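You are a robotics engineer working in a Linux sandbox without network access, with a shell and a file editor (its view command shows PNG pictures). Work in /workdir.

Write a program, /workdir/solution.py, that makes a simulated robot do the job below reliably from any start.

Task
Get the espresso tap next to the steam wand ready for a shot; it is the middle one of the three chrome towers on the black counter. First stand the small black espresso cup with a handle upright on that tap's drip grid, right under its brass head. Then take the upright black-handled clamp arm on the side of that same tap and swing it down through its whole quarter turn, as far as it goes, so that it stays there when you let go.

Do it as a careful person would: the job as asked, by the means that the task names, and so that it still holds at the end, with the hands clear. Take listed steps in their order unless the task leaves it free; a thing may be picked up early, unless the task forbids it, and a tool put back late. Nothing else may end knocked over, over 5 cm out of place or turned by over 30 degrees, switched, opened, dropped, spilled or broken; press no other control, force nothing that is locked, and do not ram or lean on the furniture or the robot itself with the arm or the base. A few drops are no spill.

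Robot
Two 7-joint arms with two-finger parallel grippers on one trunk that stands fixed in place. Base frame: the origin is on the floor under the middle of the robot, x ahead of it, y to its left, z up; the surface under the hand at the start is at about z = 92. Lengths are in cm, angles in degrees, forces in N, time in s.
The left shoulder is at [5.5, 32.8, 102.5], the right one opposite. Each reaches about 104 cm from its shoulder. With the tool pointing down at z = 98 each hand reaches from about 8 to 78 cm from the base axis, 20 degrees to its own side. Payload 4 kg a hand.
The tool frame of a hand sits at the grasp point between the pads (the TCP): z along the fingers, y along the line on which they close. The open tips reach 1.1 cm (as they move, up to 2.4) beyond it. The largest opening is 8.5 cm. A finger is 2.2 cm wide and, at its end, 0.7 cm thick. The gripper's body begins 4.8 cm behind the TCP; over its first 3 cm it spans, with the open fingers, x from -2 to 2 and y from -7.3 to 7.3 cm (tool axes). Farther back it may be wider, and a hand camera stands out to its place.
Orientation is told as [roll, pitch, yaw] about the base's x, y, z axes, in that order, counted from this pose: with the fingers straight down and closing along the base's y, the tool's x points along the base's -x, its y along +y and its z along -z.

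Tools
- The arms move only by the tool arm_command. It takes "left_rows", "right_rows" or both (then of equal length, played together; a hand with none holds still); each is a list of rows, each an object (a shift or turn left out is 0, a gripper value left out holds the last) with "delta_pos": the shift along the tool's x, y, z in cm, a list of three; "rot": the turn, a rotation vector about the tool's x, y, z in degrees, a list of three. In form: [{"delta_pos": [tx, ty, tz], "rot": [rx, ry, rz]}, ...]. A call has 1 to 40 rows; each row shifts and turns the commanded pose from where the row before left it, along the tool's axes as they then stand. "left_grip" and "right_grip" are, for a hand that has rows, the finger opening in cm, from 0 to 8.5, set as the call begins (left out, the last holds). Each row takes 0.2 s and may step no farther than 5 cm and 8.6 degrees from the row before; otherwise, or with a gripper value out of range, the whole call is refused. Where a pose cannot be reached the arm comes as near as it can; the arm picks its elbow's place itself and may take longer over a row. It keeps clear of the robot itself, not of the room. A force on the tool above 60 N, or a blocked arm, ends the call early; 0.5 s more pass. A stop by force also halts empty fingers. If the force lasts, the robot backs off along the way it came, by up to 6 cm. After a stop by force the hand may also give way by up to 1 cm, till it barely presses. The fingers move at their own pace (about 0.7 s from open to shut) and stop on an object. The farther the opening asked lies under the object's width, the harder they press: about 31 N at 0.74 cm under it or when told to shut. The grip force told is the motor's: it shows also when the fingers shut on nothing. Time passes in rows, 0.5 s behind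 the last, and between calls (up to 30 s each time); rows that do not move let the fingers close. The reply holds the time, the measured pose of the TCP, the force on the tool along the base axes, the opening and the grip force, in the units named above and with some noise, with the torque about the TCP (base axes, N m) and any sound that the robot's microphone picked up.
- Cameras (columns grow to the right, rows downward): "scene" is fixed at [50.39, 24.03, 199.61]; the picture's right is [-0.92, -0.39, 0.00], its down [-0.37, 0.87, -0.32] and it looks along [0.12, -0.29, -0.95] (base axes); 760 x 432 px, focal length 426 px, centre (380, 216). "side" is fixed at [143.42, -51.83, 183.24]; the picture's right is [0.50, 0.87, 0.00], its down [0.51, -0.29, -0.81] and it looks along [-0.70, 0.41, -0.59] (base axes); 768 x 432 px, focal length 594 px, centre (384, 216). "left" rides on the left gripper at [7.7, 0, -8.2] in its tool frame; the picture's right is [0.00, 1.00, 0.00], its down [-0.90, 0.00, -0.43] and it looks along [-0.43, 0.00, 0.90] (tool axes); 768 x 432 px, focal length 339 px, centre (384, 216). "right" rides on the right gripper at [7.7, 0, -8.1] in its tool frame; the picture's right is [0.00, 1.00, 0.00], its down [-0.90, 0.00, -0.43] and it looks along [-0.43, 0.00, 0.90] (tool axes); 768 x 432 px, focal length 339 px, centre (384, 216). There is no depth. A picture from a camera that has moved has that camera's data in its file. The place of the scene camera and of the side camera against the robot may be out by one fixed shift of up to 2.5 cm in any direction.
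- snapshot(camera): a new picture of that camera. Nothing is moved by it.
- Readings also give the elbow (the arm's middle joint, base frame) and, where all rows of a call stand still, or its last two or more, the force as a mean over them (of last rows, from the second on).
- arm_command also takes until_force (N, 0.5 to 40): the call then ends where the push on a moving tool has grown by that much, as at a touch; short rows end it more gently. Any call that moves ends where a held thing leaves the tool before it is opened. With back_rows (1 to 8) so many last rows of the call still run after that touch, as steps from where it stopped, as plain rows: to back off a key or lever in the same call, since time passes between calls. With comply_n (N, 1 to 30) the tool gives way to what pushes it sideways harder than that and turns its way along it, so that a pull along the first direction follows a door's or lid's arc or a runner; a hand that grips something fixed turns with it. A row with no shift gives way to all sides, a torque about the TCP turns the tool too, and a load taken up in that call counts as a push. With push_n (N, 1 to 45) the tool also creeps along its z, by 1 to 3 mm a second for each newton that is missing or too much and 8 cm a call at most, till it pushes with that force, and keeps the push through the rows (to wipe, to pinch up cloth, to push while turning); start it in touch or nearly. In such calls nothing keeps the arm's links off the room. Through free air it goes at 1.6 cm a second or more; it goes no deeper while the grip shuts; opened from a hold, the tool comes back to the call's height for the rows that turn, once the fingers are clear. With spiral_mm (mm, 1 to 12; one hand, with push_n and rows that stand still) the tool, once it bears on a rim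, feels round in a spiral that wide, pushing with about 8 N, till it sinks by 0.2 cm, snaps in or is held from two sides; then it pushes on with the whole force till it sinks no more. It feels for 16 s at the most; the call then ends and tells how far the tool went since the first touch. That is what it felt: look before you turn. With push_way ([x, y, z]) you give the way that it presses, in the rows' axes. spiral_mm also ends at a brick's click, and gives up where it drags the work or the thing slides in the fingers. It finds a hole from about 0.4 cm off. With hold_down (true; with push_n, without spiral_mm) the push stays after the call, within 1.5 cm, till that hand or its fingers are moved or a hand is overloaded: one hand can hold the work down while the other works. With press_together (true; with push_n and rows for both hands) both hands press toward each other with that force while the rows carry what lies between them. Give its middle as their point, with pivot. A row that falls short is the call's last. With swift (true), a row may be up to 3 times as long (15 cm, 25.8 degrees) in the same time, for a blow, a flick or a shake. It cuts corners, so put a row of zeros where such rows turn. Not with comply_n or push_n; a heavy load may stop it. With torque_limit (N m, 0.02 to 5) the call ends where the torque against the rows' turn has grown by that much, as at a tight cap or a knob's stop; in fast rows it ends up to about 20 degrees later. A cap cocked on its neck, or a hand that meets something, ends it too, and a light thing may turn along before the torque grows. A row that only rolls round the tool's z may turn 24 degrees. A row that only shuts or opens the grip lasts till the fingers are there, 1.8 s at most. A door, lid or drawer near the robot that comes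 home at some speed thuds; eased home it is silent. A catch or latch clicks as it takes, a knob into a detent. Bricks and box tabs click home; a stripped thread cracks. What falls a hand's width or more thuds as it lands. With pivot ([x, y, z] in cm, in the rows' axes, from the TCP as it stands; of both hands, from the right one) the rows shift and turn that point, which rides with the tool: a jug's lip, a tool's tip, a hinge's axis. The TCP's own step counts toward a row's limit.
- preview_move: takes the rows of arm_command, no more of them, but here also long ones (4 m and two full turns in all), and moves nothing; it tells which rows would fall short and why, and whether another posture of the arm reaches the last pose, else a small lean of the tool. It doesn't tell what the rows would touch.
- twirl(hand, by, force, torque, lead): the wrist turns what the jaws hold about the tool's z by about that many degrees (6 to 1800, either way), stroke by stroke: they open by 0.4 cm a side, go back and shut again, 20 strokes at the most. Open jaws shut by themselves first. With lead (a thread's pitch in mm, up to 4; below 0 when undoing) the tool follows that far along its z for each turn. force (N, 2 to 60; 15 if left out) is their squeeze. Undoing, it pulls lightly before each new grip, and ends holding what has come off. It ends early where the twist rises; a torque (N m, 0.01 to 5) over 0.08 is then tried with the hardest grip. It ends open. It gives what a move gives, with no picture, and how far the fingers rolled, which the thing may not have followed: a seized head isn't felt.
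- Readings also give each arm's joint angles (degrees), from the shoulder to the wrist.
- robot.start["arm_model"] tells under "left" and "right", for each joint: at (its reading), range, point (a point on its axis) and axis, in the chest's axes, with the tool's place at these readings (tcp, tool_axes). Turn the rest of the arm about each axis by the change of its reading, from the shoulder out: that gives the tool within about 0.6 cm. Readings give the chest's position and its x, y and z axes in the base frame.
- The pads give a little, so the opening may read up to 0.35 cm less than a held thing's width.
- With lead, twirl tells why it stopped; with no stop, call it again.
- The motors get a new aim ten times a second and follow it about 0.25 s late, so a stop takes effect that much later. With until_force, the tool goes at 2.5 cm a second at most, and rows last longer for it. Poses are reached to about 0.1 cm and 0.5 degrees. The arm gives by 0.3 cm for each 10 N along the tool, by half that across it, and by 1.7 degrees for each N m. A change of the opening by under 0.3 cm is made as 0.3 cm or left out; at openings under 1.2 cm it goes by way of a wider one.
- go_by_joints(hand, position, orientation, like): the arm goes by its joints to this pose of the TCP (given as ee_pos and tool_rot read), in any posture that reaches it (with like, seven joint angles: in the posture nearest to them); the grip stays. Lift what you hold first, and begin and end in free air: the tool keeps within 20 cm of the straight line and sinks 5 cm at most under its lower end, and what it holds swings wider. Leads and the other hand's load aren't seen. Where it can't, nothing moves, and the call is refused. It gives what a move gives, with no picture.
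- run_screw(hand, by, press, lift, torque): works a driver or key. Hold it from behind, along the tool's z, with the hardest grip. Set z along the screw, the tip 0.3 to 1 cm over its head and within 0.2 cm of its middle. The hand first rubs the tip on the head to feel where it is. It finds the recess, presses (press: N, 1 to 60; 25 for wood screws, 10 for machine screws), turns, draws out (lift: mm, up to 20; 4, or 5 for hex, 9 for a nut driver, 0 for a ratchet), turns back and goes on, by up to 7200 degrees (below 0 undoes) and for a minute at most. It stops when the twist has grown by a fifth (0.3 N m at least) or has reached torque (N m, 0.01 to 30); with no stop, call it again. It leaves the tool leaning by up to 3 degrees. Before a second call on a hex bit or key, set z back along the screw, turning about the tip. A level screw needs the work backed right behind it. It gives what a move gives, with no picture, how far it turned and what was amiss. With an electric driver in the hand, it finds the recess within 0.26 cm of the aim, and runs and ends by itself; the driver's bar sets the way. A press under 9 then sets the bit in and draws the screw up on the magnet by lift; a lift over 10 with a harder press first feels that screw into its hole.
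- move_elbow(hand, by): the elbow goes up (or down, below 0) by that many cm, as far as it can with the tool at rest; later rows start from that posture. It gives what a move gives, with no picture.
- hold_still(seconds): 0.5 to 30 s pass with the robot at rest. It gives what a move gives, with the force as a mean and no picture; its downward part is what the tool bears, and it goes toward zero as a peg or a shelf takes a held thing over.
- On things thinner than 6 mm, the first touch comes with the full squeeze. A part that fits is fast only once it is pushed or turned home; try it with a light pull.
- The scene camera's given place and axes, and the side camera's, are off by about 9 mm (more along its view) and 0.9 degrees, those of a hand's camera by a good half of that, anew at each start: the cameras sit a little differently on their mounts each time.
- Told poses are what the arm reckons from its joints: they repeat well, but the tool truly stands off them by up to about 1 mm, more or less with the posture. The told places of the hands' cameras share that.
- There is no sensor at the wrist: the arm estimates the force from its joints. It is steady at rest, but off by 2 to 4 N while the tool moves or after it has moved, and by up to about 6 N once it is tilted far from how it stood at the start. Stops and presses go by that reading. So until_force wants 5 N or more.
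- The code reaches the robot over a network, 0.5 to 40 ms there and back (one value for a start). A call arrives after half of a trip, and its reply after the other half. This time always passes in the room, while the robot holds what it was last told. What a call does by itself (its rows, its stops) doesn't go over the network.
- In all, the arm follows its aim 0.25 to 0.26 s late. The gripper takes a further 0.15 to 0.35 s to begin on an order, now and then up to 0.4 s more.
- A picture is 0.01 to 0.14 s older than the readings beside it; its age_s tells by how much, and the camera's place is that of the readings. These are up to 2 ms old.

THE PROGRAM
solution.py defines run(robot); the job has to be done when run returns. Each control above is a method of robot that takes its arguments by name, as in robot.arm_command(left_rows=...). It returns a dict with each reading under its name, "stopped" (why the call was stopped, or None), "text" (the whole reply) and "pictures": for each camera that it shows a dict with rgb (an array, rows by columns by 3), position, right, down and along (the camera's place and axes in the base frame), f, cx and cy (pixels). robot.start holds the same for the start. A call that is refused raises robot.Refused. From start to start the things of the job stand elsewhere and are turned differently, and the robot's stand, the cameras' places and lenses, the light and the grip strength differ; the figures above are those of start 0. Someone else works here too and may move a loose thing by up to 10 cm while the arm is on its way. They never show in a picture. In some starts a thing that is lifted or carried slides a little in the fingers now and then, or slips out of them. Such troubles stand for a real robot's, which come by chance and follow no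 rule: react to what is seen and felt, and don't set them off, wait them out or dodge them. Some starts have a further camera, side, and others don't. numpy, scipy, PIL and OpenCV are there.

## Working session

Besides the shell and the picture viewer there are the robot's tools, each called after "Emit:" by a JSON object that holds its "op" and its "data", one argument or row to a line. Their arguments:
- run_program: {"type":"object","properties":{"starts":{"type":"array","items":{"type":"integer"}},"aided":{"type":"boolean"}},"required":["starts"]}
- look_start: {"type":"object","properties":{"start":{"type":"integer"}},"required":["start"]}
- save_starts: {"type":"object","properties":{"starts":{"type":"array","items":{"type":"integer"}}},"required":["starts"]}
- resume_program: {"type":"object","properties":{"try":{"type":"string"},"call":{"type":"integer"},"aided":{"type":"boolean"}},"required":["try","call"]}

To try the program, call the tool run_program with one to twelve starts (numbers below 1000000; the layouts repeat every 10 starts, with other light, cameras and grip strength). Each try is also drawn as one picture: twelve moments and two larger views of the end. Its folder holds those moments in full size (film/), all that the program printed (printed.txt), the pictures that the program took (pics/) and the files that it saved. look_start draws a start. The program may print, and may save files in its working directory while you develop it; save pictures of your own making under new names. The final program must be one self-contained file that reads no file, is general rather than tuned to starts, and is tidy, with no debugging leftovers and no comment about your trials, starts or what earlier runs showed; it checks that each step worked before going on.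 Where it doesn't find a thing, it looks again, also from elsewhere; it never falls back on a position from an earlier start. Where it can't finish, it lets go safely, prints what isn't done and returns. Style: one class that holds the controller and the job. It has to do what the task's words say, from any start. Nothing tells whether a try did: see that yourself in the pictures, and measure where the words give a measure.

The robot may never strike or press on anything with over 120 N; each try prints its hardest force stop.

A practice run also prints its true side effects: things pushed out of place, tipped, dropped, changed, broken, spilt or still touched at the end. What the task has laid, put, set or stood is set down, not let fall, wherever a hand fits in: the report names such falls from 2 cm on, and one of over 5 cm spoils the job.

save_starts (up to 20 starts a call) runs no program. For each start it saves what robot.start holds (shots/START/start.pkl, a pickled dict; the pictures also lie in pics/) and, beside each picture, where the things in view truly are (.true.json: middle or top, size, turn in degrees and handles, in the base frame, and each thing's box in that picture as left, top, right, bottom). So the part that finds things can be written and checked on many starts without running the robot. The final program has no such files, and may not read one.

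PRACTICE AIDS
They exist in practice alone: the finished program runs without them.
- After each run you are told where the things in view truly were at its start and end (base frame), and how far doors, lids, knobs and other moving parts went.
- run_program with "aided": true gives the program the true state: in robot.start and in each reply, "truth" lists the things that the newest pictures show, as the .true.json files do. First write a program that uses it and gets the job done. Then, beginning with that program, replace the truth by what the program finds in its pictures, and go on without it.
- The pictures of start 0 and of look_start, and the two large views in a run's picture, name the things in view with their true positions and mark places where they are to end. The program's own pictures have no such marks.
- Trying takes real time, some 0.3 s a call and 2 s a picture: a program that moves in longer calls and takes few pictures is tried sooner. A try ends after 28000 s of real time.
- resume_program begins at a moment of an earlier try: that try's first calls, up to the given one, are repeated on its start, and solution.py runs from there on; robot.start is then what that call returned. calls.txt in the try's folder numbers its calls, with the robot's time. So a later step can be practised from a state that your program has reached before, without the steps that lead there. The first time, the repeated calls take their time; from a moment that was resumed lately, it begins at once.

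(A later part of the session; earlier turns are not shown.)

Emit:
{"op": "run_program", "data": {
  "starts": [2],
  "aided": true
}}

```text
start 2: the program ran to its end; ended at 142 s after 86 calls; force stops 0; side effects: none; picture: runs/004_start2/film.png
truly, at the start (base frame, cm): espresso cup middle [77.7, 10.8, 95.1], turned 27.0 degrees; right espresso tap drip tray top [78.0, -23.5, 92.3], turned -90.0 degrees; right espresso tap clamp lever middle [79.6, -29.7, 119.4], turned to 0.0 degrees (shut 0.0, open 85.0); portafilter middle [40.6, 30.0, 93.6], turned -90.0 degrees; hand tamper middle [58.8, 30.5, 96.5], turned 90.0 degrees; espresso grinder hopper gate middle [59.1, 47.0, 124.0], slid to 0.0 (shut 0.0, open 3.0); knock drawer middle [48.8, 39.4, 78.2], slid to 0.0 (shut 0.0, open 31.2); right espresso tap paddle middle [74.1, -23.5, 122.1], turned to 0.0 degrees (shut 0.0, open 50.0); portafilter middle [71.8, -23.5, 106.1], turned -90.0 degrees; left espresso tap volume dial middle [72.2, 20.5, 93.9], turned to 60.0 degrees (shut 0.0, open 120.0); right espresso tap shower head middle [78.0, -23.5, 113.4], slid to 0.0 (shut 0.0, open 2.7); steam wand middle [78.0, -43.0, 120.5], slid to 0.0 (shut 0.0, open 9.8); top bar tool drawer middle [53.5, -39.0, 73.9], slid to 0.0 (shut 0.0, open 40.6)
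truly, at the end (base frame, cm): espresso cup middle [79.0, -22.8, 95.1], turned 28.0 degrees; right espresso tap drip tray top [78.0, -23.5, 92.3], turned -90.0 degrees; right espresso tap clamp lever middle [76.1, -29.7, 117.4], turned to 85.0 degrees (shut 0.0, open 85.0); right espresso tap paddle middle [74.1, -23.5, 122.1], turned to 0.0 degrees (shut 0.0, open 50.0); steam wand middle [78.0, -43.0, 120.5], slid to 0.0 (shut 0.0, open 9.8); right espresso tap shower head middle [78.0, -23.5, 110.7], slid to 2.72 (shut 0.0, open 2.7); portafilter middle [71.8, -23.5, 106.1], turned -90.0 degrees; portafilter middle [40.6, 30.0, 93.6], turned -90.0 degrees; hand tamper middle [58.8, 30.5, 96.5], turned 90.0 degrees; espresso grinder hopper gate middle [59.1, 47.0, 124.0], slid to 0.0 (shut 0.0, open 3.0); steam tower valve middle [91.6, -45.0, 121.0], turned to 0.0 degrees (shut 0.0, open 45.0); steam tower stop at dial middle [72.2, -55.0, 93.9], turned to 60.0 degrees (shut 0.0, open 120.0); right espresso tap volume dial middle [72.2, -11.5, 93.9], turned to 60.0 degrees (shut 0.0, open 120.0); knock drawer middle [48.8, 39.4, 78.2], slid to 0.0 (shut 0.0, open 31.2); milk jug middle [66.5, -67.8, 97.0], turned -140.0 degrees; left espresso tap clamp lever middle [79.6, 2.3, 119.4], turned to 0.0 degrees (shut 0.0, open 85.0)
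truly, parts that move: right espresso tap clamp lever turns from 0 (shut) to 85 (open) degrees: 0 at the start, 0 to 85 on the way, 85 at the end; espresso grinder hopper gate slides from 0 (shut) to 30 (open) mm: 0 at the start, 0 to 0 on the way, 0 at the end; knock drawer slides from 0 (shut) to 312 (open) mm: 0 at the start, 0 to 0 on the way, 0 at the end; right espresso tap paddle turns from 0 (shut) to 50 (open) degrees: 0 at the start, 0 to 0 on the way, 0 at the end; left espresso tap volume dial turns from 0 (shut) to 120 (open) degrees: 60 at the start, 60 to 60 on the way, 60 at the end; right espresso tap shower head slides from 0 (shut) to 27 (open) mm: 0 at the start, 0 to 27.2 on the way, 27.2 at the end; steam wand slides from 0 (shut) to 98 (open) mm: 0 at the start, 0 to 0 on the way, 0 at the end; top bar tool drawer slides from 0 (shut) to 406 (open) mm: 0 at the start, 0 to 0 on the way, 0 at the end
] [30.5]
  124.9 arm_c r 3 [75.04, -29.93, 123.57] F[7.5, 2.2, -0.4] o1.48 g37.4 q[-28, 21, -20, 89, 96, -33, -63]   
A 40 True tang -6.4 rad -3.9 side 2.2 [0.33, -0.6, -0.27] dp [0.2  0.03 0.04] [38.9]
  126.0 arm_c r 3 [74.15, -29.91, 123.03] F[10.0, 1.4, 1.5] o1.48 g37.7 q[-31, 21, -23, 96, 80, -34, -40]   
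A 48 True tang -9.0 rad -4.7 side 1.4 [0.31, -0.2, 0.0] dp [0.24 0.05 0.13] [46.8]
  127.1 arm_c r 3 [73.28, -29.88, 122.3] F[8.9, 0.6, 1.2] o1.48 g38.2 q[-32, 22, -22, 102, 65, -40, -20]   
A 56 True tang -7.2 rad -5.3 side 0.6 [0.44, -0.51, 0.19] dp [0.2  0.08 0.15] [55.1]
  128.3 arm_c r 3 [72.52, -29.88, 121.44] F[10.4, -0.3, 1.2] o1.48 g37.3 q[-31, 24, -21, 106, 55, -48, -4]   
A 64 True tang -7.3 rad -7.5 side -0.3 [0.27, -0.47, 0.56] dp [0.17 0.08 0.15] [63.4]
  129.4 arm_c r 3 [71.91, -29.86, 120.52] F[8.6, 1.9, 2.6] o1.48 g37.8 q[-30, 27, -20, 110, 49, -57, 9]   
A 72 True tang -6.6 rad -6.1 side 1.9 [0.25, -0.45, -0.02] dp [0.15 0.1  0.18] [71.4]
  130.5 arm_c r 3 [71.41, -29.82, 119.54] F[8.3, 2.9, 2.2] o1.48 g38.3 q[-29, 31, -19, 113, 45, -66, 20]   
A 80 True tang -5.1 rad -6.9 side 2.9 [0.5, -0.41, -0.08] dp [0.12 0.14 0.23] [79.4]
  131.4 arm_c r 2 [71.24, -29.82, 119.06] F[6.5, 1.8, 2.8] o1.48 g37.6 q[-29, 33, -18, 114, 44, -69, 25]   
A 83 True tang -4.8 rad -5.2 side 1.8 [0.42, -0.22, -0.2] dp [0.08 0.14 0.15] [82.8]
  132.3 arm_c r 2 [71.16, -29.82, 118.81] F[6.7, 0.4, 4.3] o1.48 g38.2 q[-28, 34, -18, 114, 44, -72, 28]   ['heard: click']
A 86 True tang -6.0 rad -5.3 side 0.4 [0.47, -0.02, 0.31] dp [0.12 0.14 0.31] [85.0]
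  133.2 arm_c r 2 [71.15, -29.82, 118.8] F[9.7, -0.1, 12.1] o1.48 g37.6 q[-28, 34, -18, 114, 45, -72, 29]   
A 89 True tang -14.0 rad -6.7 side -0.1 [0.06, 1.13, 0.24] dp [0.21 0.14 0.71] [85.0]
  134.2 arm_c r 2 [71.14, -29.82, 118.78] F[12.2, -0.6, 16.8] o1.6 g37.5 q[-28, 35, -17, 113, 45, -74, 31]   
A 92 False tang -18.7 rad -9.1 side -0.6 [0.02, 1.57, 0.52] dp [0.27 0.14 1.11] [85.0]
look right ok NOMARKS bar [ 78.06 -23.46  92.34  -0.09] mount [-0.19 -0.1  -0.82 -0.38 -0.6   0.53] cpu 0.0
  137.6 arm_c r 4 [71.12, -29.84, 118.79] F[-0.5, 1.6, -0.6] o3.47 g0.0 q[-29, 35, -17, 112, 47, -73, 28]   
look right ok NOMARKS bar [ 78.06 -23.46  92.34  -0.09] mount [-0.19 -0.1  -0.82 -0.38 -0.6   0.53] cpu 0.0
  141.2 arm_c r 10 [63.14, -34.18, 115.57] F[0.7, 3.0, -3.0] o3.47 g0.1 q[-38, 35, -14, 125, 56, -85, 32]   
look right ok 4 bar [ 78.08 -23.44  92.34  -0.11] mount [-0.21 -0.1  -0.81 -0.35 -0.59  0.53] cpu 0.1
```

```bash
cd /workdir; ls -la; wc -l core.py rest.py dev.py exp1.py; cat core.py
```

```text
total 23488
drwxr-xr-x  7 agent agent     4096 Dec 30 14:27 .
drwxr-xr-x 22 root  root      4096 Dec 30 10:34 ..
-rw-r--r--  1 agent agent     3546 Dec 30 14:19 cal.py
-rw-r--r--  1 agent agent 23897551 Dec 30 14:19 calpics.pkl
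-rw-r--r--  1 agent agent    19681 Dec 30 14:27 core.py
-rw-r--r--  1 agent agent     1864 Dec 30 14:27 dev.py
-rw-r--r--  1 agent agent     2215 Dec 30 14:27 exp1.py
-rw-r--r--  1 agent agent     3281 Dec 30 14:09 lib.py
-rw-r--r--  1 agent agent      828 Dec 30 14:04 mont.py
drwxr-xr-x  2 agent agent     4096 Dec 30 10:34 pics
-rw-r--r--  1 agent agent    14776 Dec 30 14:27 rest.py
drwxr-xr-x  5 agent agent     4096 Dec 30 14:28 runs
drwxr-xr-x 22 agent agent     4096 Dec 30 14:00 shots
-rw-r--r--  1 agent agent    38536 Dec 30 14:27 solution.py
drwxr-xr-x  3 agent agent     4096 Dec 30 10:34 start0
-rw-r--r--  1 agent agent     1230 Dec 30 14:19 t1.py
-rw-r--r--  1 agent agent     1054 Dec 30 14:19 t2.py
-rw-r--r--  1 agent agent      800 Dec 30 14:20 t3.py
-rw-r--r--  1 agent agent     1487 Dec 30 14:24 t4.py
-rw-r--r--  1 agent agent     1005 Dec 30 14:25 t5.py
drwxr-xr-x  2 agent agent     4096 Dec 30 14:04 v
-rw-r--r--  1 agent agent      873 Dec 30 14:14 wire.py
  404 core.py
  253 rest.py
   33 dev.py
   39 exp1.py
  729 total
"""Stand the espresso cup under the middle tap, then swing that tap's clamp arm down.

Lengths are in cm and angles in degrees. All planning is done in the bar frame: its origin
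lies on the middle tap's drip grid right under the brass head, x points to the towers, z up.
"""
from itertools import product
from types import SimpleNamespace

import cv2
import numpy as np
from scipy.optimize import least_squares
from scipy.spatial.transform import Rotation

HANDS = ("left", "right")
DOWN = np.diag([-1.0, 1.0, -1.0])  # the tool's axes at roll = pitch = yaw = 0
OPEN = 8.5

# The espresso bar.
GRID_HEIGHT = 92.3
GRIDS = ((-2.0, 32.0), (-2.0, 0.0), (-2.0, -19.5))
RIB_PITCH = 13 / 12
LEVER_PIVOT = np.array([1.0, -6.2, 24.2])
LEVER_LEAN, LEVER_TRAVEL, LEVER_HOLD = 12.0, 85.0, 7.7

# The cup, and how it is held.
CUP_RADIUS, CUP_HEIGHT, CUP_HANDLE = 3.05, 5.55, 5.65
LINING_RADIUS, LINING_HEIGHT = 2.85, 5.35
HOLD_HEIGHT, HOLD_DIP, LIFT = 3.9, 6.0, 0.9


def tap_solids(y):
    return [
        (-4.6, 3.9, y + 2.2, y + 5.1, 11.7, 12.3, 0), (-4.6, 3.9, y - 5.1, y - 2.2, 11.7, 12.3, 0),  # rails
        (-2.2, 3.9, y - 5.2, y + 5.2, 11.7, 22.5, 0),  # fork
        (0, 0, y, y, 17.2, 28.5, 4.6), (0, 0, y, y, 28, 30.6, 1.3),  # head
        (-10.6, 0, y - 1.2, y + 1.2, 28.7, 31.1, 0),  # paddle
        (-0.1, 2.1, y - 7.2, y, 23.1, 25.3, 0),  # hub of the clamp arm
        (0, 16, y - 2.5, y + 2.5, 20, 27, 0), (16.5, 16.5, y, y, 0, 32, 5.5),  # tower
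        (-5.8, -5.8, y + 12, y + 12, 0, 2.6, 1.6),  # dial
    ]


# Solids are (x from, x to, y from, y to, z from, z to, radius added all round in x and y).
SOLIDS = tap_solids(0) + tap_solids(32) + [
    (1, 3, 25.8, 25.8, 24, 34, 0.9),  # the other tap's clamp arm
    (0, 0, 0, 0, 12.2, 15.4, 3.7), (-16.3, 0, -1.35, 1.35, 12.5, 15.2, 0),  # portafilter
    (0, 0, -19.5, -19.5, 9, 39.5, 1.9), (0, 16, -20.5, -19.5, 14, 32, 3.5),  # steam wand and tower
    (-5.8, -5.8, -31.5, -31.5, 0, 2.6, 1.6),  # steam dial
    (-14, -11, -46.5, -44, 0, 10, 5), (-35, 40, -90, -52, 0, 8, 0),  # jug, saucers
    (-24, 5, 51, 58, 0, 9, 0), (-50, -5, 49, 58, 0, 3, 0),  # where tamper and spare portafilter may be
    (-50, 40, 59, 200, 0, 75, 0),  # where the grinder may be
]


class Unfinished(Exception):
    """A step could not be done."""


def turn(axis, angle):
    return Rotation.from_euler(axis, angle, degrees=True).as_matrix()


def unit(vector):
    return vector / np.linalg.norm(vector, axis=-1, keepdims=True)


def heading(angle):
    angle = np.radians(angle)
    return np.stack([np.cos(angle), np.sin(angle), 0 * angle], -1)


def wrap(angle):
    return (angle + 180) % 360 - 180


def aim(yaw, dip):
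    """Tool axes with the fingers pointing to yaw, dip below level, and the camera on top."""
    return turn("z", yaw) @ turn("y", dip) @ np.array([[0.0, 0, 1], [0, -1, 0], [1, 0, 0]])


def route(poses, step=1.5, swing=3.0):
    """Places and axes of the tool in small steps along straight legs through these poses."""
    places, axes = [poses[0][0]], [poses[0][1]]
    for (p0, r0), (p1, r1) in zip(poses, poses[1:]):
        spin = Rotation.from_matrix(r0.T @ r1).as_rotvec(degrees=True)
        count = int(max(np.linalg.norm(p1 - p0) / step, np.linalg.norm(spin) / swing)) + 1
        share = np.arange(1, count + 1)[:, None] / count
        places += list(p0 + share * (p1 - p0))
        axes += list(r0 @ Rotation.from_rotvec(share * spin, degrees=True).as_matrix())
    return np.array(places), np.array(axes)


def shifted(pose, back=0.0, up=0.0):
    """The pose drawn back along its fingers and raised."""
    return pose[0] - back * pose[1][:, 2] + (0, 0, up), pose[1]


def fingertip(opening):
    """How far the tips reach beyond the TCP."""
    return 2.4 - 5.7 + np.sqrt(5.7 ** 2 - (opening / 2 - 0.55) ** 2)


def hand_balls(opening):
    """Balls (x, y, z, radius in the tool frame) that fill gripper, cameras and wrist."""
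    half, tip = opening / 2, fingertip(opening)
    outer = np.linspace((half + 2.4, tip - 5), (5.3 + 0.11 * opening, -6.1 - 0.31 * opening), 5)
    inner = np.linspace((half + 0.8, tip - 4.5), (1.3, -7.7), 4)
    balls = []
    for a, b in product((-1, 1), repeat=2):
        balls += [(0.6 * a, b * (half + 0.55), tip - z, 0.55) for z in (0.5, 1.5, 2.5, 3.5)]
        balls += [(0.75 * a, b * y, z, 0.75) for y, z in outer]
        balls += [(1.3 * a, b * y, z, 0.7) for y, z in inner]
    balls += [(0, y, z, 2.0) for y, z in ((0, -6.9), (-2, -8), (2, -8))]
    balls += [(x, y, -10.7, 1.3) for x, y, _ in 2.5 * heading(np.arange(0, 360, 45))]
    balls += [(0, 0, z, 3.85) for z in np.arange(-13, -31, -2.4)]
    balls += [(x, y, z, 0.75) for y in (-0.7, 0.7)
              for x, z in ((8.3, -9.05), (6.95, -9.65), (8.9, -10.3), (7.5, -10.9))]
    balls += [(5, 0, -11.5, 0.8)]
    balls += [(6, y, z, 1.55) for y in np.linspace(-3.1, 3.1, 5) for z in (-14.3, -15.7)]
    return np.array(balls)


def lever_axis(angle):
    """The direction from the pivot along the clamp arm when it is swung down by this angle."""
    return turn("y", LEVER_LEAN - angle)[:, 2]


def project(camera, points):
    local = (points - camera.place) @ camera.axes
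    return camera.middle + camera.f * local[..., :2] / np.maximum(local[..., 2:], 1e-3)


def sample(camera, points):
    """Brightness at points (rows by columns by 3), and whether each is in the picture."""
    pixels = (project(camera, points) - 0.5).clip(-9, 9999).astype(np.float32)
    seen = ((pixels > 0) & (pixels < np.array(camera.grey.shape[::-1]) - 1)).all(-1)
    return cv2.remap(camera.grey, pixels[..., 0], pixels[..., 1], cv2.INTER_LINEAR) * seen, seen


def sheet(middle, half, cell, height=0.0):
    """A level raster of points; rows run with x and columns with y."""
    xs, ys = (m + cell * np.arange(-round(h / cell), round(h / cell) + 1) for m, h in zip(middle, half))
    return np.stack(np.meshgrid(xs, ys, [height], indexing="ij"), -1)[:, :, 0]


def grid_pattern(points):
    """The brightness that the drip grids should have at these points."""
    shade = np.full(points.shape[:2], 55.0, np.float32)
    for x, y in GRIDS:
        u, v = abs(points[..., 0] - x), abs(points[..., 1] - y)
        slot = (u > 0.4) & (u < 7.8) & (v < 6.4) & (abs(v % RIB_PITCH - RIB_PITCH / 2) < 0.265)
        shade[(u < 8.5) & (v < 6.8) & ~slot] = 200
    return shade


def ribs(image, cell, contrast):
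    """1 on bright ribs that run with x and are spaced like those of a drip grid, else 0."""
    image = cv2.blur(image, (1, 7))
    half = round(RIB_PITCH / 2 / cell)
    beside = np.maximum(np.roll(image, half, 1), np.roll(image, -half, 1))
    return np.clip((image - beside) / (image + 20) / contrast - 0.3, 0, 1)


class Barista:
    """The controller and the job."""

    def __init__(self, robot):
        self.robot = robot
        self.readings = robot.start
        self.arms = {hand: self.read_arm(hand) for hand in HANDS}
        self.bar = np.array([0.0, 0.0, GRID_HEIGHT, 0.0])  # x, y, z and yaw in the base frame
        self.mounts = {hand: np.zeros(6) for hand in HANDS}
        self.views = []
        self.solids = np.array(SOLIDS, float)
        self.cup = None
        self.holding = None
        self.lever_angle = 0.0

    # ---- Kinematics ----

    def read_arm(self, hand):
        model = self.readings["arm_model"][hand]
        chest, origin = np.array(self.readings["chest axes"]).T, np.array(self.readings["chest position"])
        axes = unit(np.array(model["axis"]) @ chest.T)
        return SimpleNamespace(
            at=np.array(model["at"]), limits=np.array(model["range"]).T, axes=axes,
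            cross=np.cross(np.eye(3), axes[:, None]), points=np.array(model["point"]) @ chest.T + origin,
            tcp=chest @ model["tcp"] + origin,
            tool=Rotation.from_matrix(chest @ np.array(model["tool_axes"]).T).as_matrix())

    def joints(self, hand):
        return np.array(self.readings[f"{hand}_joint angles"])

    def opening(self, hand):
        return self.readings[f"{hand}_opening"]

    def pose(self, hand):
        back = turn("z", -self.bar[3])
        return (back @ (self.readings[f"{hand}_ee_pos"] - self.bar[:3]),
                back @ turn("xyz", self.readings[f"{hand}_tool_rot"]) @ DOWN)

    def forward(self, hand, postures):
        """Tool places, tool axes, joint places and joint axes for rows of joint angles."""
        arm, count = self.arms[hand], len(postures)
        rotation = np.tile(turn("z", -self.bar[3]), (count, 1, 1))
        shift = -rotation @ self.bar[:3]
        angles = np.radians(postures - arm.at)[:, :, None, None]
        steps = np.eye(3) + np.sin(angles) * arm.cross + (1 - np.cos(angles)) * (arm.cross @ arm.cross)
        points, axes = np.empty((2, count, 7, 3))
        for i in range(7):
            points[:, i], axes[:, i] = rotation @ arm.points[i] + shift, rotation @ arm.axes[i]
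            rotation = rotation @ steps[:, i]
            shift = points[:, i] - rotation @ arm.points[i]
        return rotation @ arm.tcp + shift, rotation @ arm.tool, points, axes

    def inverse(self, hand, postures, pose, rounds, fixed=()):
        """Bring postures to a pose by the least joint motion, as the arm does; also their misses."""
        low, high = self.arms[hand].limits
        for _ in range(rounds):
            place, tool, points, axes = self.forward(hand, postures)
            miss = np.c_[pose[0] - place, 30 * Rotation.from_matrix(pose[1] @ tool.swapaxes(1, 2)).as_rotvec()]
            slopes = np.concatenate([np.cross(axes, place[:, None] - points), 30 * axes], 2)
            slopes[:, list(fixed)] = 0
            change = np.degrees(slopes @ np.linalg.solve(
                slopes.swapaxes(1, 2) @ slopes + np.eye(6), miss[..., None]))[..., 0]
            change /= np.maximum(1, abs(change).max(1, keepdims=True) / 20)
            postures = np.clip(postures + change, low + 2.5, high - 2.5)
        return postures, np.linalg.norm(miss, axis=1)

    def postures(self, hand, pose):
        """Postures with a raised elbow that reach a pose, the most natural first."""
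        wrist = shifted(pose, back=31)[0] - self.forward(hand, self.joints(hand)[None])[2][0, 1]
        if not 25.5 < np.linalg.norm(wrist) < 72:
            return np.empty((0, 7))
        base = (np.degrees(np.arctan2(wrist[1], wrist[0])) + self.bar[3]) * self.arms[hand].axes[0, 2]
        seeds = np.array([(base, 40, swivel, 100, 0, -50, 0) for swivel in (0, 20, -20, 45, -45)], float)
        found, miss = self.inverse(hand, seeds, pose, 25, fixed=[2])
        return found[miss < 0.05]

    # ---- Clearance ----

    def gap(self, middles, radii, solids=()):
        """For each row of balls, their least distance from the counter and what stands on it."""
        solids = np.vstack([self.solids, *solids])
        low, high, rounding = solids[:, 0:6:2], solids[:, 1:6:2], solids[:, 6]
        every = middles.reshape(-1, 3)
        near = ((low - 16 < every.max(0)) & (high + 16 > every.min(0))).all(1)
        out = np.maximum(low[near] - middles[..., None, :], middles[..., None, :] - high[near]).clip(0)
        flat = (np.hypot(out[..., 0], out[..., 1]) - rounding[near]).clip(0)
        distance = np.minimum(np.hypot(flat, out[..., 2]).min(-1, initial=99), middles[..., 2] + 0.3)
        return (distance - radii).min(-1)

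    def loose_solids(self, cup=True, lever=True):
        """The cup where it was last seen and the clamp arm as it now stands."""
        solids = []
        if cup and self.cup is not None and not self.holding:
            x, y, _ = self.cup.place
            solids.append((x, x, y, y, 0, CUP_HEIGHT, CUP_RADIUS))
            x, y, _ = self.cup.place + (CUP_HANDLE - 1) * heading(self.cup.handle)
            solids.append((x, x, y, y, 1, 5, 1))
        if lever:
            for reach in (3, 5, 7, 9):
                x, y, z = LEVER_PIVOT + reach * lever_axis(self.lever_angle)
                solids.append((x, x, y, y, z - 1, z + 1, 1))
        return solids

    def hand_gaps(self, path, opening, solids=(), load=()):
        balls = np.vstack([hand_balls(opening), *load])
        return self.gap(path[0][:, None] + balls[:, :3] @ path[1].swapaxes(1, 2), balls[:, 3], solids)

    def arm_balls(self, hand, postures):
        """Balls along upper arm, forearm and hand."""
        place, _, points, _ = self.forward(hand, postures)
        ends = points[:, 1], points[:, 3], points[:, 5], place
        middles = [a + (b - a) * s for a, b in zip(ends, ends[1:]) for s in np.arange(1, 7) / 6]
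        return np.stack(middles, 1), np.array([4.8] * 5 + [6.0] + [4.2] * 5 + [5.2] + [4.5] * 2 + [8.0] * 4)

    def arm_gaps(self, hand, postures):
        """Least distance of the links from the room, and of the whole arm from the parked one."""
        middles, radii = self.arm_balls(hand, postures)
        other = HANDS[hand == "left"]
        theirs, their_radii = self.arm_balls(other, self.arms[other].at[None])
        between = np.linalg.norm(middles[:, :, None] - theirs[0], axis=-1) - radii[:, None] - their_radii
        return np.minimum(self.gap(middles[:, 2:12], radii[2:12]), between.min((1, 2)))

    def rehearse(self, hand, postures, path):
        """Those postures from which the arm follows a path freely, and where each ends."""
        starts, trail = postures, []
        for pose in zip(*path):
            if not len(starts):
                return starts, postures
            postures, miss = self.inverse(hand, postures, pose, 3)
            good = (miss < 0.15) & (abs(postures[:, 5]) > 12) & (postures[:, 3] > 15)
            starts, postures = starts[good], postures[good]
            trail = [earlier[good] for earlier in trail] + [postures]
        good = np.array([self.arm_gaps(hand, own).min() > 1.2 for own in np.stack(trail, 1)], bool)
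        return starts[good], postures[good]

    # ---- Planning ----

    @staticmethod
    def cup_pose(place, yaw, depth, up=0.0):
        """The tool's pose with the axis of a cup at this place depth beyond the TCP."""
        return shifted((np.array([place[0], place[1], HOLD_HEIGHT]), aim(yaw, HOLD_DIP)), depth, up)

    @staticmethod
    def approach(grasp):
        """The poses from free air to a grasp on the cup."""
        return [shifted(grasp, 12, 3.5), shifted(grasp, 6.5, 0.5), grasp]

    @staticmethod
    def handle_room(handle, depth):
        """Room between fingers and the cup's handle, which points this far off their direction."""
        along, across, _ = heading(abs(wrap(handle)))
        if along > 0:
            return along * CUP_RADIUS - across * (fingertip(2 * CUP_RADIUS) - depth) - 0.5
        palm = 4.8 + depth + along * CUP_HANDLE
        return min(CUP_RADIUS + 0.3 - across * CUP_HANDLE, palm + 0.3)

    def grasps(self):
        """Ways to take the cup from the side, as (yaw, depth), the roomiest first."""
        rated = []
        for yaw, depth in product(range(-70, 75, 5), (0.3, 0.7, 1.1)):
            room = self.handle_room(self.cup.handle - yaw, depth)
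            if room > 0.3:
                path = route(self.approach(self.cup_pose(self.cup.place, yaw, depth)))
                gap = self.hand_gaps(path, OPEN, self.loose_solids(cup=False)).min()
                if gap > 0.5:
                    rated.append((min(gap, 1.2) + 0.6 * min(room, 1.2) - 0.3 * abs(depth - 0.6)
                                  - abs(yaw - 10) / 400, yaw, depth))
        return [way[1:] for way in sorted(rated, reverse=True)]

    def carries(self, place, handle, yaw, depth):
        """Low paths for the held cup: out from its place, along the front, in under the head."""
        grasp = self.cup_pose(place, yaw, depth)
        cup = [(0, 0, 3.0, 2.9)] + [(*(4.6 * heading(handle))[:2], z, 1.0) for z in (2.2, 3.8)]
        load = [(*(np.array([place[0] + x, place[1] + y, z + 0.5]) - grasp[0]) @ grasp[1], r) for x, y, z, r in cup]
        solids = self.loose_solids(cup=False)

        def at(x, y, facing):
            return self.cup_pose((x, y), facing, depth, LIFT)

        def gap(poses, opening=2 * CUP_RADIUS, held=load):
            return min(1.3, self.hand_gaps(route(poses), opening, solids, held).min())

        finals = {}
        for facing in (-45, -35, 35, 45, 55):
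            down = self.cup_pose((0, 0), facing, depth)
            finals[facing] = gap(self.approach(down), OPEN, ()), self.approach(down)[::-1]
        rated = []
        for lane in (-15.0, -18.0):
            out = max(0, place[0] - lane)
            exits = [[at(*place[:2], yaw), at(place[0] - out, place[1] - out * np.tan(np.radians(slant * yaw)), yaw)]
                     for slant in (0.7, 0.35, 1, 0)]
            leave = max(exits, key=gap)
            for facing, (free, retreat) in finals.items():
                entries = [[at(lane, lane * np.tan(np.radians(slant * facing)), facing), at(0, 0, facing)]
                           for slant in (0.7, 0.35, 1, 0)]
                enter = max(entries, key=gap)
                least = min(free, gap(leave), gap(enter))
                for bend in (0, 25, -25) if least > 0.5 else ():
                    x, y, _ = (leave[1][0] + enter[0][0]) / 2
                    poses = leave + [at(min(x, lane), y, (yaw + facing) / 2 + bend)] + enter
                    rated.append((least - abs(facing - yaw) / 400 - abs(bend) / 100 + lane / 100, poses, retreat))
        for _, poses, retreat in sorted(rated, key=lambda way: -way[0]):
            if gap(poses[1:4]) > 0.8:
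                yield poses, retreat

    def plan_cup(self, hand):
        """A grasp from which this arm can also carry the cup home, with the posture to begin in."""
        tried = []
        for yaw, depth in self.grasps():
            if yaw in tried:
                continue
            tried.append(yaw)
            approach = self.approach(self.cup_pose(self.cup.place, yaw, depth))
            starts, _ = self.rehearse(hand, self.postures(hand, approach[0]), route(approach))
            if len(starts):
                for poses, retreat in self.carries(self.cup.place, self.cup.handle, yaw, depth):
                    able, _ = self.rehearse(hand, starts, route(approach + poses + retreat, 2.5, 5))
                    if len(able):
                        return SimpleNamespace(yaw=yaw, depth=depth, approach=approach, postures=able)
        return None

    @staticmethod
    def lever_pose(angle, yaw, dip, follow):
        """The pose that holds the clamp arm at this angle; the hand follows a share of its turn."""
        along = lever_axis(angle)
        fingers = turn("y", -follow * angle) @ aim(yaw, dip)[:, 2]
        closing = unit(np.cross(fingers, along))
        return LEVER_PIVOT + LEVER_HOLD * along - 0.7 * fingers, np.c_[np.cross(closing, fingers), closing, fingers]

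    def plan_lever(self, hand):
        """How this arm can hold the clamp arm through its swing, turning with it as far as it can."""
        solids = self.loose_solids(lever=False)
        for follow, yaw, dip in product((0.7, 0.55, 0.4, 0.2), (25, 35, 18), (40, 30, 50, 20)):
            swing = [self.lever_pose(a, yaw, dip, follow) for a in np.linspace(self.lever_angle, LEVER_TRAVEL + 5, 16)]
            come, leave = [shifted(swing[0], 9), swing[0]], [swing[-1], shifted(swing[-1], 9)]
            if min(self.hand_gaps(route(poses), opening, solids).min()
                   for poses, opening in ((come, 4.5), (swing, 1.5), (leave, 3.5))) > 0.8:
                able, _ = self.rehearse(hand, self.postures(hand, come[0]), route(come + swing + leave, 2.5, 7))
                if len(able):
                    return SimpleNamespace(hold=(yaw, dip, follow), come=come, postures=able)
        return None
```

```bash
cd /workdir; cat rest.py
```

```text
    # ---- Seeing ----

    def camera(self, picture, correction=np.zeros(6), bar=None):
        """A picture's camera in the bar frame, shifted and turned by a correction in its own axes."""
        bar = self.bar if bar is None else bar
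        back = turn("z", -bar[3])
        axes = back @ np.column_stack([picture["right"], picture["down"], picture["along"]])
        if "grey" not in picture:
            picture["grey"] = picture["rgb"].astype(np.float32).mean(2)
        return SimpleNamespace(
            place=back @ (picture["position"] - bar[:3]) + axes @ correction[:3],
            axes=axes @ Rotation.from_rotvec(correction[3:], degrees=True).as_matrix(),
            f=picture["f"], middle=np.array([picture["cx"], picture["cy"]]), grey=picture["grey"])

    def spot_bar(self, picture):
        """Rough place of the bar from the three ribbed patches of its drip grids, with a score."""
        cell = RIB_PITCH / 6
        points = sheet((70, 0), (50, 125), cell)
        image, seen = sample(self.camera(picture, bar=np.array([0, 0, GRID_HEIGHT, 0])), points)
        ribbed = cv2.blur(ribs(image, cell, 0.06) * seen, (6, 6))
        ribbed = np.minimum(ribbed, np.minimum(np.roll(ribbed, 6, 1), np.roll(ribbed, -6, 1)))
        ribbed = np.clip(5 * ribbed[::4, ::4], 0, 1).astype(np.float32)
        ribbed[::8, ::8] += 0.1  # keeps the correlation defined where the picture is blank
        window, best = sheet((-2, 6), (24, 42), 4 * cell), (0, None)
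        for yaw in range(-20, 21, 2):
            x, y, _ = np.moveaxis(window @ turn("z", yaw), -1, 0)
            patches = sum((abs(x - gx) < 7.8) & (abs(y - gy) < 5.6) for gx, gy in GRIDS).astype(np.float32)
            _, score, _, (j, i) = cv2.minMaxLoc(cv2.matchTemplate(ribbed, patches, cv2.TM_CCOEFF_NORMED))
            if score > best[0]:
                best = score, np.r_[(points[4 * i, 4 * j] - window[0, 0])[:2], GRID_HEIGHT, yaw]
        return best

    @staticmethod
    def match_grid(camera, middle, half, reach, offset=(0, 0, 0), whole=False):
        """How far a patch of the grid pattern appears from its place, and how well it fits."""
        cell = RIB_PITCH / 12
        points, margin = sheet(middle, half, cell), round(reach / cell)
        wanted = sum(grid_pattern(points + (a, b, 0)) for a, b in product((-cell / 4, cell / 4), repeat=2)) / 4
        wanted = cv2.GaussianBlur(wanted, (0, 0), 1.3)
        wide = sheet(middle, cell * (np.array(points.shape[:2]) // 2 + margin), cell)
        image, seen = sample(camera, wide + offset)
        if seen[margin:-margin, margin:-margin].mean() < (0.5 if whole else 0.99):
            return np.zeros(3), 0.0
        if whole:
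            image, wanted = ribs(image, cell, 0.12), ribs(wanted, cell, 0.12)
            image[::8, ::8] += 0.1
        fit = cv2.matchTemplate(image, wanted, cv2.TM_CCOEFF_NORMED)
        _, score, _, (j, i) = cv2.minMaxLoc(fit)
        if not (0 < i < 2 * margin and 0 < j < 2 * margin):
            return np.zeros(3), 0.0
        di, dj = ((a - c) / (2 * (a - 2 * b + c) - 1e-9) for a, b, c in (fit[i - 1:i + 2, j], fit[i, j - 1:j + 2]))
        return np.array([i + di - margin, j + dj - margin, 0]) * cell + offset, score

    def grid_marks(self, camera, reach):
        """Points of the drip grids and the pixels at which they are seen."""
        points, pixels = [], []
        for grid in GRIDS:
            offset, score = self.match_grid(camera, grid, (9.5, 8.5), reach, whole=True) if reach else (np.zeros(3), 1)
            for dx, dy in product((-7, 0, 7), (-5, 0, 5)) if score > 0.35 else ():
                point = np.array([grid[0] + dx, grid[1] + dy, 0])
                shift, fit = self.match_grid(camera, point[:2], (2.0, 2.2), 0.5, offset)
                if fit > 0.7:
                    points.append(point)
                    pixels.append(project(camera, point + shift))
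        return np.reshape(points, (-1, 3)), np.reshape(pixels, (-1, 2))

    def adjust(self, views):
        """Fit the bar's place, both cameras' mounts and each view's own small error to the marks."""
        def errors(values):
            bar, mounts, own = values[:4], dict(zip(HANDS, values[4:16].reshape(2, 6))), values[16:].reshape(-1, 6)
            seen = [(project(self.camera(view.picture, mounts[view.hand] + extra, bar), view.points) - view.pixels)
                    for view, extra in zip(views, own)]
            return np.concatenate([(bar[2:3] - GRID_HEIGHT) / 0.2, values[4:16] / 0.5, values[16:] / 0.1,
                                   np.concatenate(seen).ravel() / 0.3])

        guess = np.concatenate([self.bar, *self.mounts.values(), *(view.own for view in views)])
        fit = least_squares(errors, guess, loss="soft_l1", f_scale=2.0, max_nfev=25, ftol=1e-4)
        return fit.x, 0.3 * np.sqrt(np.mean(fit.fun[-2 * len(views[-1].points):] ** 2))

    def register(self, hand, picture):
        """The true camera of a hand's picture, from the grids in it; refines bar and mount."""
        known = sum(view.hand == hand for view in self.views)
        view = SimpleNamespace(hand=hand, picture=picture, own=np.zeros(6))
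        camera = self.camera(picture, self.mounts[hand])
        view.points, view.pixels = self.grid_marks(camera, 0 if known > 2 else 2.5 if self.views else 8)
        if len(view.points) < (4 if known > 2 else 7):
            return camera if known > 1 else None
        views = self.views[:3] + self.views[3:][-5:] + [view]
        values, error = self.adjust(views)
        if error > 0.8:
            return camera if known > 1 else None
        self.views.append(view)
        self.bar, self.mounts = values[:4], dict(zip(HANDS, values[4:16].reshape(2, 6)))
        for each, own in zip(views, values[16:].reshape(-1, 6)):
            each.own = own
        return self.camera(picture, self.mounts[hand] + view.own)

    def look(self, hand):
        self.readings = self.robot.hold_still(seconds=0.5)
        picture = dict(self.robot.snapshot(camera=hand)["pictures"][hand])
        if not self.views:
            def fit(yaw):
                camera = self.camera(picture, bar=self.bar + (0, 0, 0, yaw))
                return sum(self.match_grid(camera, grid, (9.5, 8.5), 8, whole=True)[1] for grid in GRIDS)
            self.bar = self.bar + (0, 0, 0, max(np.arange(-6, 6.1, 1.0), key=fit))
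        return self.register(hand, picture)

    @staticmethod
    def fit_lining(camera, guess):
        """The middle in space of the cup's white inside near a guess; None if that is no cup."""
        rays, radii = heading(np.arange(0, 360, 6.0)), np.arange(1.8, 4.0, 0.04)
        middle, radius = np.array(guess, float), LINING_RADIUS
        for width in (0.8, 0.35):
            image, seen = sample(camera, middle + rays[:, None] * radii[:, None])
            drop = -np.gradient(cv2.GaussianBlur(image, (9, 1), 1.5), axis=1) * (abs(radii - radius) < width)
            sharp = seen.all(1) & (drop.max(1) > 0.02 * np.median(image[:, 0]))
            if sharp.sum() < 30:
                return None
            edge = (middle + rays * radii[drop.argmax(1), None])[sharp, :2]
            fit = least_squares(lambda v: np.linalg.norm(edge - v[:2], axis=1) - v[2],
                                [*middle[:2], radius], loss="cauchy", f_scale=0.06)
            middle[:2], radius = fit.x[:2], fit.x[2]
        if (abs(fit.fun) < 0.15).sum() < 34 or not 2.2 < radius < 3.6:
            return None
        middle = camera.place + (middle - camera.place) * LINING_RADIUS / radius
        toward = np.degrees(np.arctan2(*(camera.place - middle)[1::-1]))
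        inside, _ = sample(camera, middle + rays[:, None] * np.linspace(0.3, 2.3, 6)[:, None])
        wall, _ = sample(camera, middle + 2.9 * heading(toward + np.linspace(-50, 50, 11))[:, None]
                         - np.outer((1, 1.6, 2.2, 2.8), (0, 0, 1)))
        white = np.median(inside)
        return middle if np.median(wall) < 0.45 * white and np.percentile(inside, 15) > 0.65 * white else None

    def find_cup(self, camera):
        """Where the cup stands upright in a picture, or None."""
        cell = 0.15
        points = sheet((-12, 17), (26, 34), cell, LINING_HEIGHT)
        image, seen = sample(camera, points)
        shade = np.log(image + 15)
        radius = np.linalg.norm(sheet((0, 0), (3.4, 3.4), cell), axis=-1)

        def mean(values, mask):
            return cv2.filter2D(values.astype(np.float32), -1, mask / mask.sum())

        inside = mean(shade, radius < 2.5)
        spread = np.sqrt((mean(shade ** 2, radius < 2.5) - inside ** 2).clip(0))
        score = (inside - mean(shade, (radius > 3) & (radius < 3.4)) - spread) * (mean(seen, radius < 3.4) > 0.9)
        for _ in range(5):
            _, best, _, (j, i) = cv2.minMaxLoc(score)
            middle = self.fit_lining(camera, points[i, j]) if best > 0.1 else None
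            if middle is not None:
                drop = camera.place[2] - LINING_HEIGHT
                scale = drop / (camera.place[2] - middle[2])
                if abs(scale - 1) < 0.08:
                    return (camera.place + (middle - camera.place) * scale) * (1, 1, 0)
            score[max(0, i - 15):i + 15, max(0, j - 15):j + 15] = 0
        return None

    @staticmethod
    def handle_votes(camera, place):
        """For each direction in steps of 3 degrees, how much the picture shows a black ring there."""
        round_ = heading(np.arange(0, 360, 15.0))
        body = np.vstack([place + r * round_ + (0, 0, z) for r, z in ((3.2, 5.6), (2.9, 2), (2.1, 0))])
        outline = np.zeros(camera.grey.shape, np.float32)
        cv2.fillConvexPoly(outline, cv2.convexHull(project(camera, body).astype(np.int32)), 1)
        arc = heading(np.linspace(-100, 100, 21))
        tube = (place + heading(np.arange(0, 360, 3.0))[:, None] * (3.35 + 1.35 * arc[:, :1])
                + (3.0 + 1.35 * arc[:, 1:2]) * (0, 0, 1))
        across = unit(np.cross(np.gradient(tube, axis=1), tube - camera.place))
        covered, _ = sample(SimpleNamespace(**{**vars(camera), "grey": outline}), tube)
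        on, seen = sample(camera, tube)
        beside = np.maximum(*(sample(camera, tube + side * across)[0] for side in (-0.6, 0.6)))
        votes = np.clip(np.log((beside + 10) / (on + 10)) - 0.3, -0.5, 0.5)
        return (votes * seen * (covered < 0.5)).sum(1)

    def watch_cup(self, hand):
        """Take a picture and note the cup's place and the direction of its handle; True if seen."""
        camera = self.look(hand)
        place = None if camera is None else self.find_cup(camera)
        if place is None:
            return False
        votes = self.handle_votes(camera, place)
        looks = 1
        if self.cup is not None and np.linalg.norm(place - self.cup.place) < 0.7:
            votes, looks = votes + 0.8 * self.cup.votes, self.cup.looks + 1
        smooth = sum(np.roll(votes, k) for k in (-1, 0, 1))
        self.cup = SimpleNamespace(place=place, handle=3.0 * smooth.argmax(), votes=votes, looks=looks)
        return True

    # ---- Moving ----

    def follow(self, hand, poses, step=1.5, swing=3.0, start=None, **options):
        """Move the tool straight through poses; True if it got to the last without being stopped."""
        places, axes = route([start or self.pose(hand)] + list(poses), step, swing)
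        rows = [{"delta_pos": ((p1 - p0) @ r0).tolist(),
                 "rot": Rotation.from_matrix(r0.T @ r1).as_rotvec(degrees=True).tolist()}
                for p0, p1, r0, r1 in zip(places, places[1:], axes, axes[1:])]
        for first in range(0, len(rows), 40):
            self.readings = self.robot.arm_command(**{f"{hand}_rows": rows[first:first + 40]}, **options)
            if self.readings["stopped"]:
                return False
        return np.linalg.norm(self.pose(hand)[0] - places[-1]) < 0.8

    def grip(self, hand, opening):
        self.readings = self.robot.arm_command(**{f"{hand}_rows": [{}] * 4, f"{hand}_grip": opening})
        return self.opening(hand)

    def free_between(self, hand, a, b, margin):
        """Whether the arm keeps its distance while its joints turn evenly from a to b."""
        postures = np.linspace(a, b, int(abs(b - a).max() / 4) + 3)
        gaps = np.minimum(self.hand_gaps(self.forward(hand, postures)[:2], self.opening(hand), self.loose_solids()),
                          self.arm_gaps(hand, postures))
        return gaps.min() > max(0.5, min(margin, gaps[0], gaps[-1]) - 0.5)

    def travel(self, hand, goals, margin=4.0):
        """Go by the joints to the first of these postures that has a free way; True if there."""
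        for goal in goals:
            now = self.joints(hand)
            tucked = [np.array([base, lean, 0, elbow, 0, wrist, 0.0]) for base, lean, elbow, wrist in product(
                (goal[0], goal[0] / 2, 0), (15, -10), (100, 125), (-30, 25, 65))]
            tucked.sort(key=lambda via: abs(via - now).sum() + abs(goal - via).sum())
            for stops in [[goal]] + [[via, goal] for via in tucked]:
                if all(self.free_between(hand, a, b, margin) for a, b in zip([now] + stops, stops)):
                    if all(self.swing_joints(hand, stop) for stop in stops):
                        return True
                    break
        return False

    def swing_joints(self, hand, goal):
        """Turn the joints to a posture in hops short enough to keep to the way that was checked."""
        now = self.joints(hand)
        hops = np.linspace(now, goal, int(abs(goal - now).max() / 45) + 2)[1:]
        to_base = turn("z", self.bar[3])
        for posture, place, axes in zip(hops, *self.forward(hand, hops)[:2]):
            try:
                self.readings = self.robot.go_by_joints(
                    hand=hand, position=(to_base @ place + self.bar[:3]).tolist(), like=posture.tolist(),
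                    orientation=Rotation.from_matrix(to_base @ axes @ DOWN).as_euler("xyz", degrees=True).tolist())
            except self.robot.Refused:
                return False
            if self.readings["stopped"]:
                return False
        return True

    def view_from(self, hand, target, yaw, margin=4.0):
        """Bring the hand's camera to see a place on the counter from about this direction."""
        for off, distance, height in product((0, 10, -10, 20, -20), (28, 33, 23), (12, 17)):
            pose = np.array([*target, height]) - distance * heading(yaw + off), aim(yaw + off, 8)
            if self.hand_gaps((pose[0][None], pose[1][None]), OPEN, self.loose_solids())[0] > margin:
                postures = self.postures(hand, pose)
                if len(postures) and self.travel(hand, postures[self.arm_gaps(hand, postures) > margin][:2], margin):
                    return True
        return False
```

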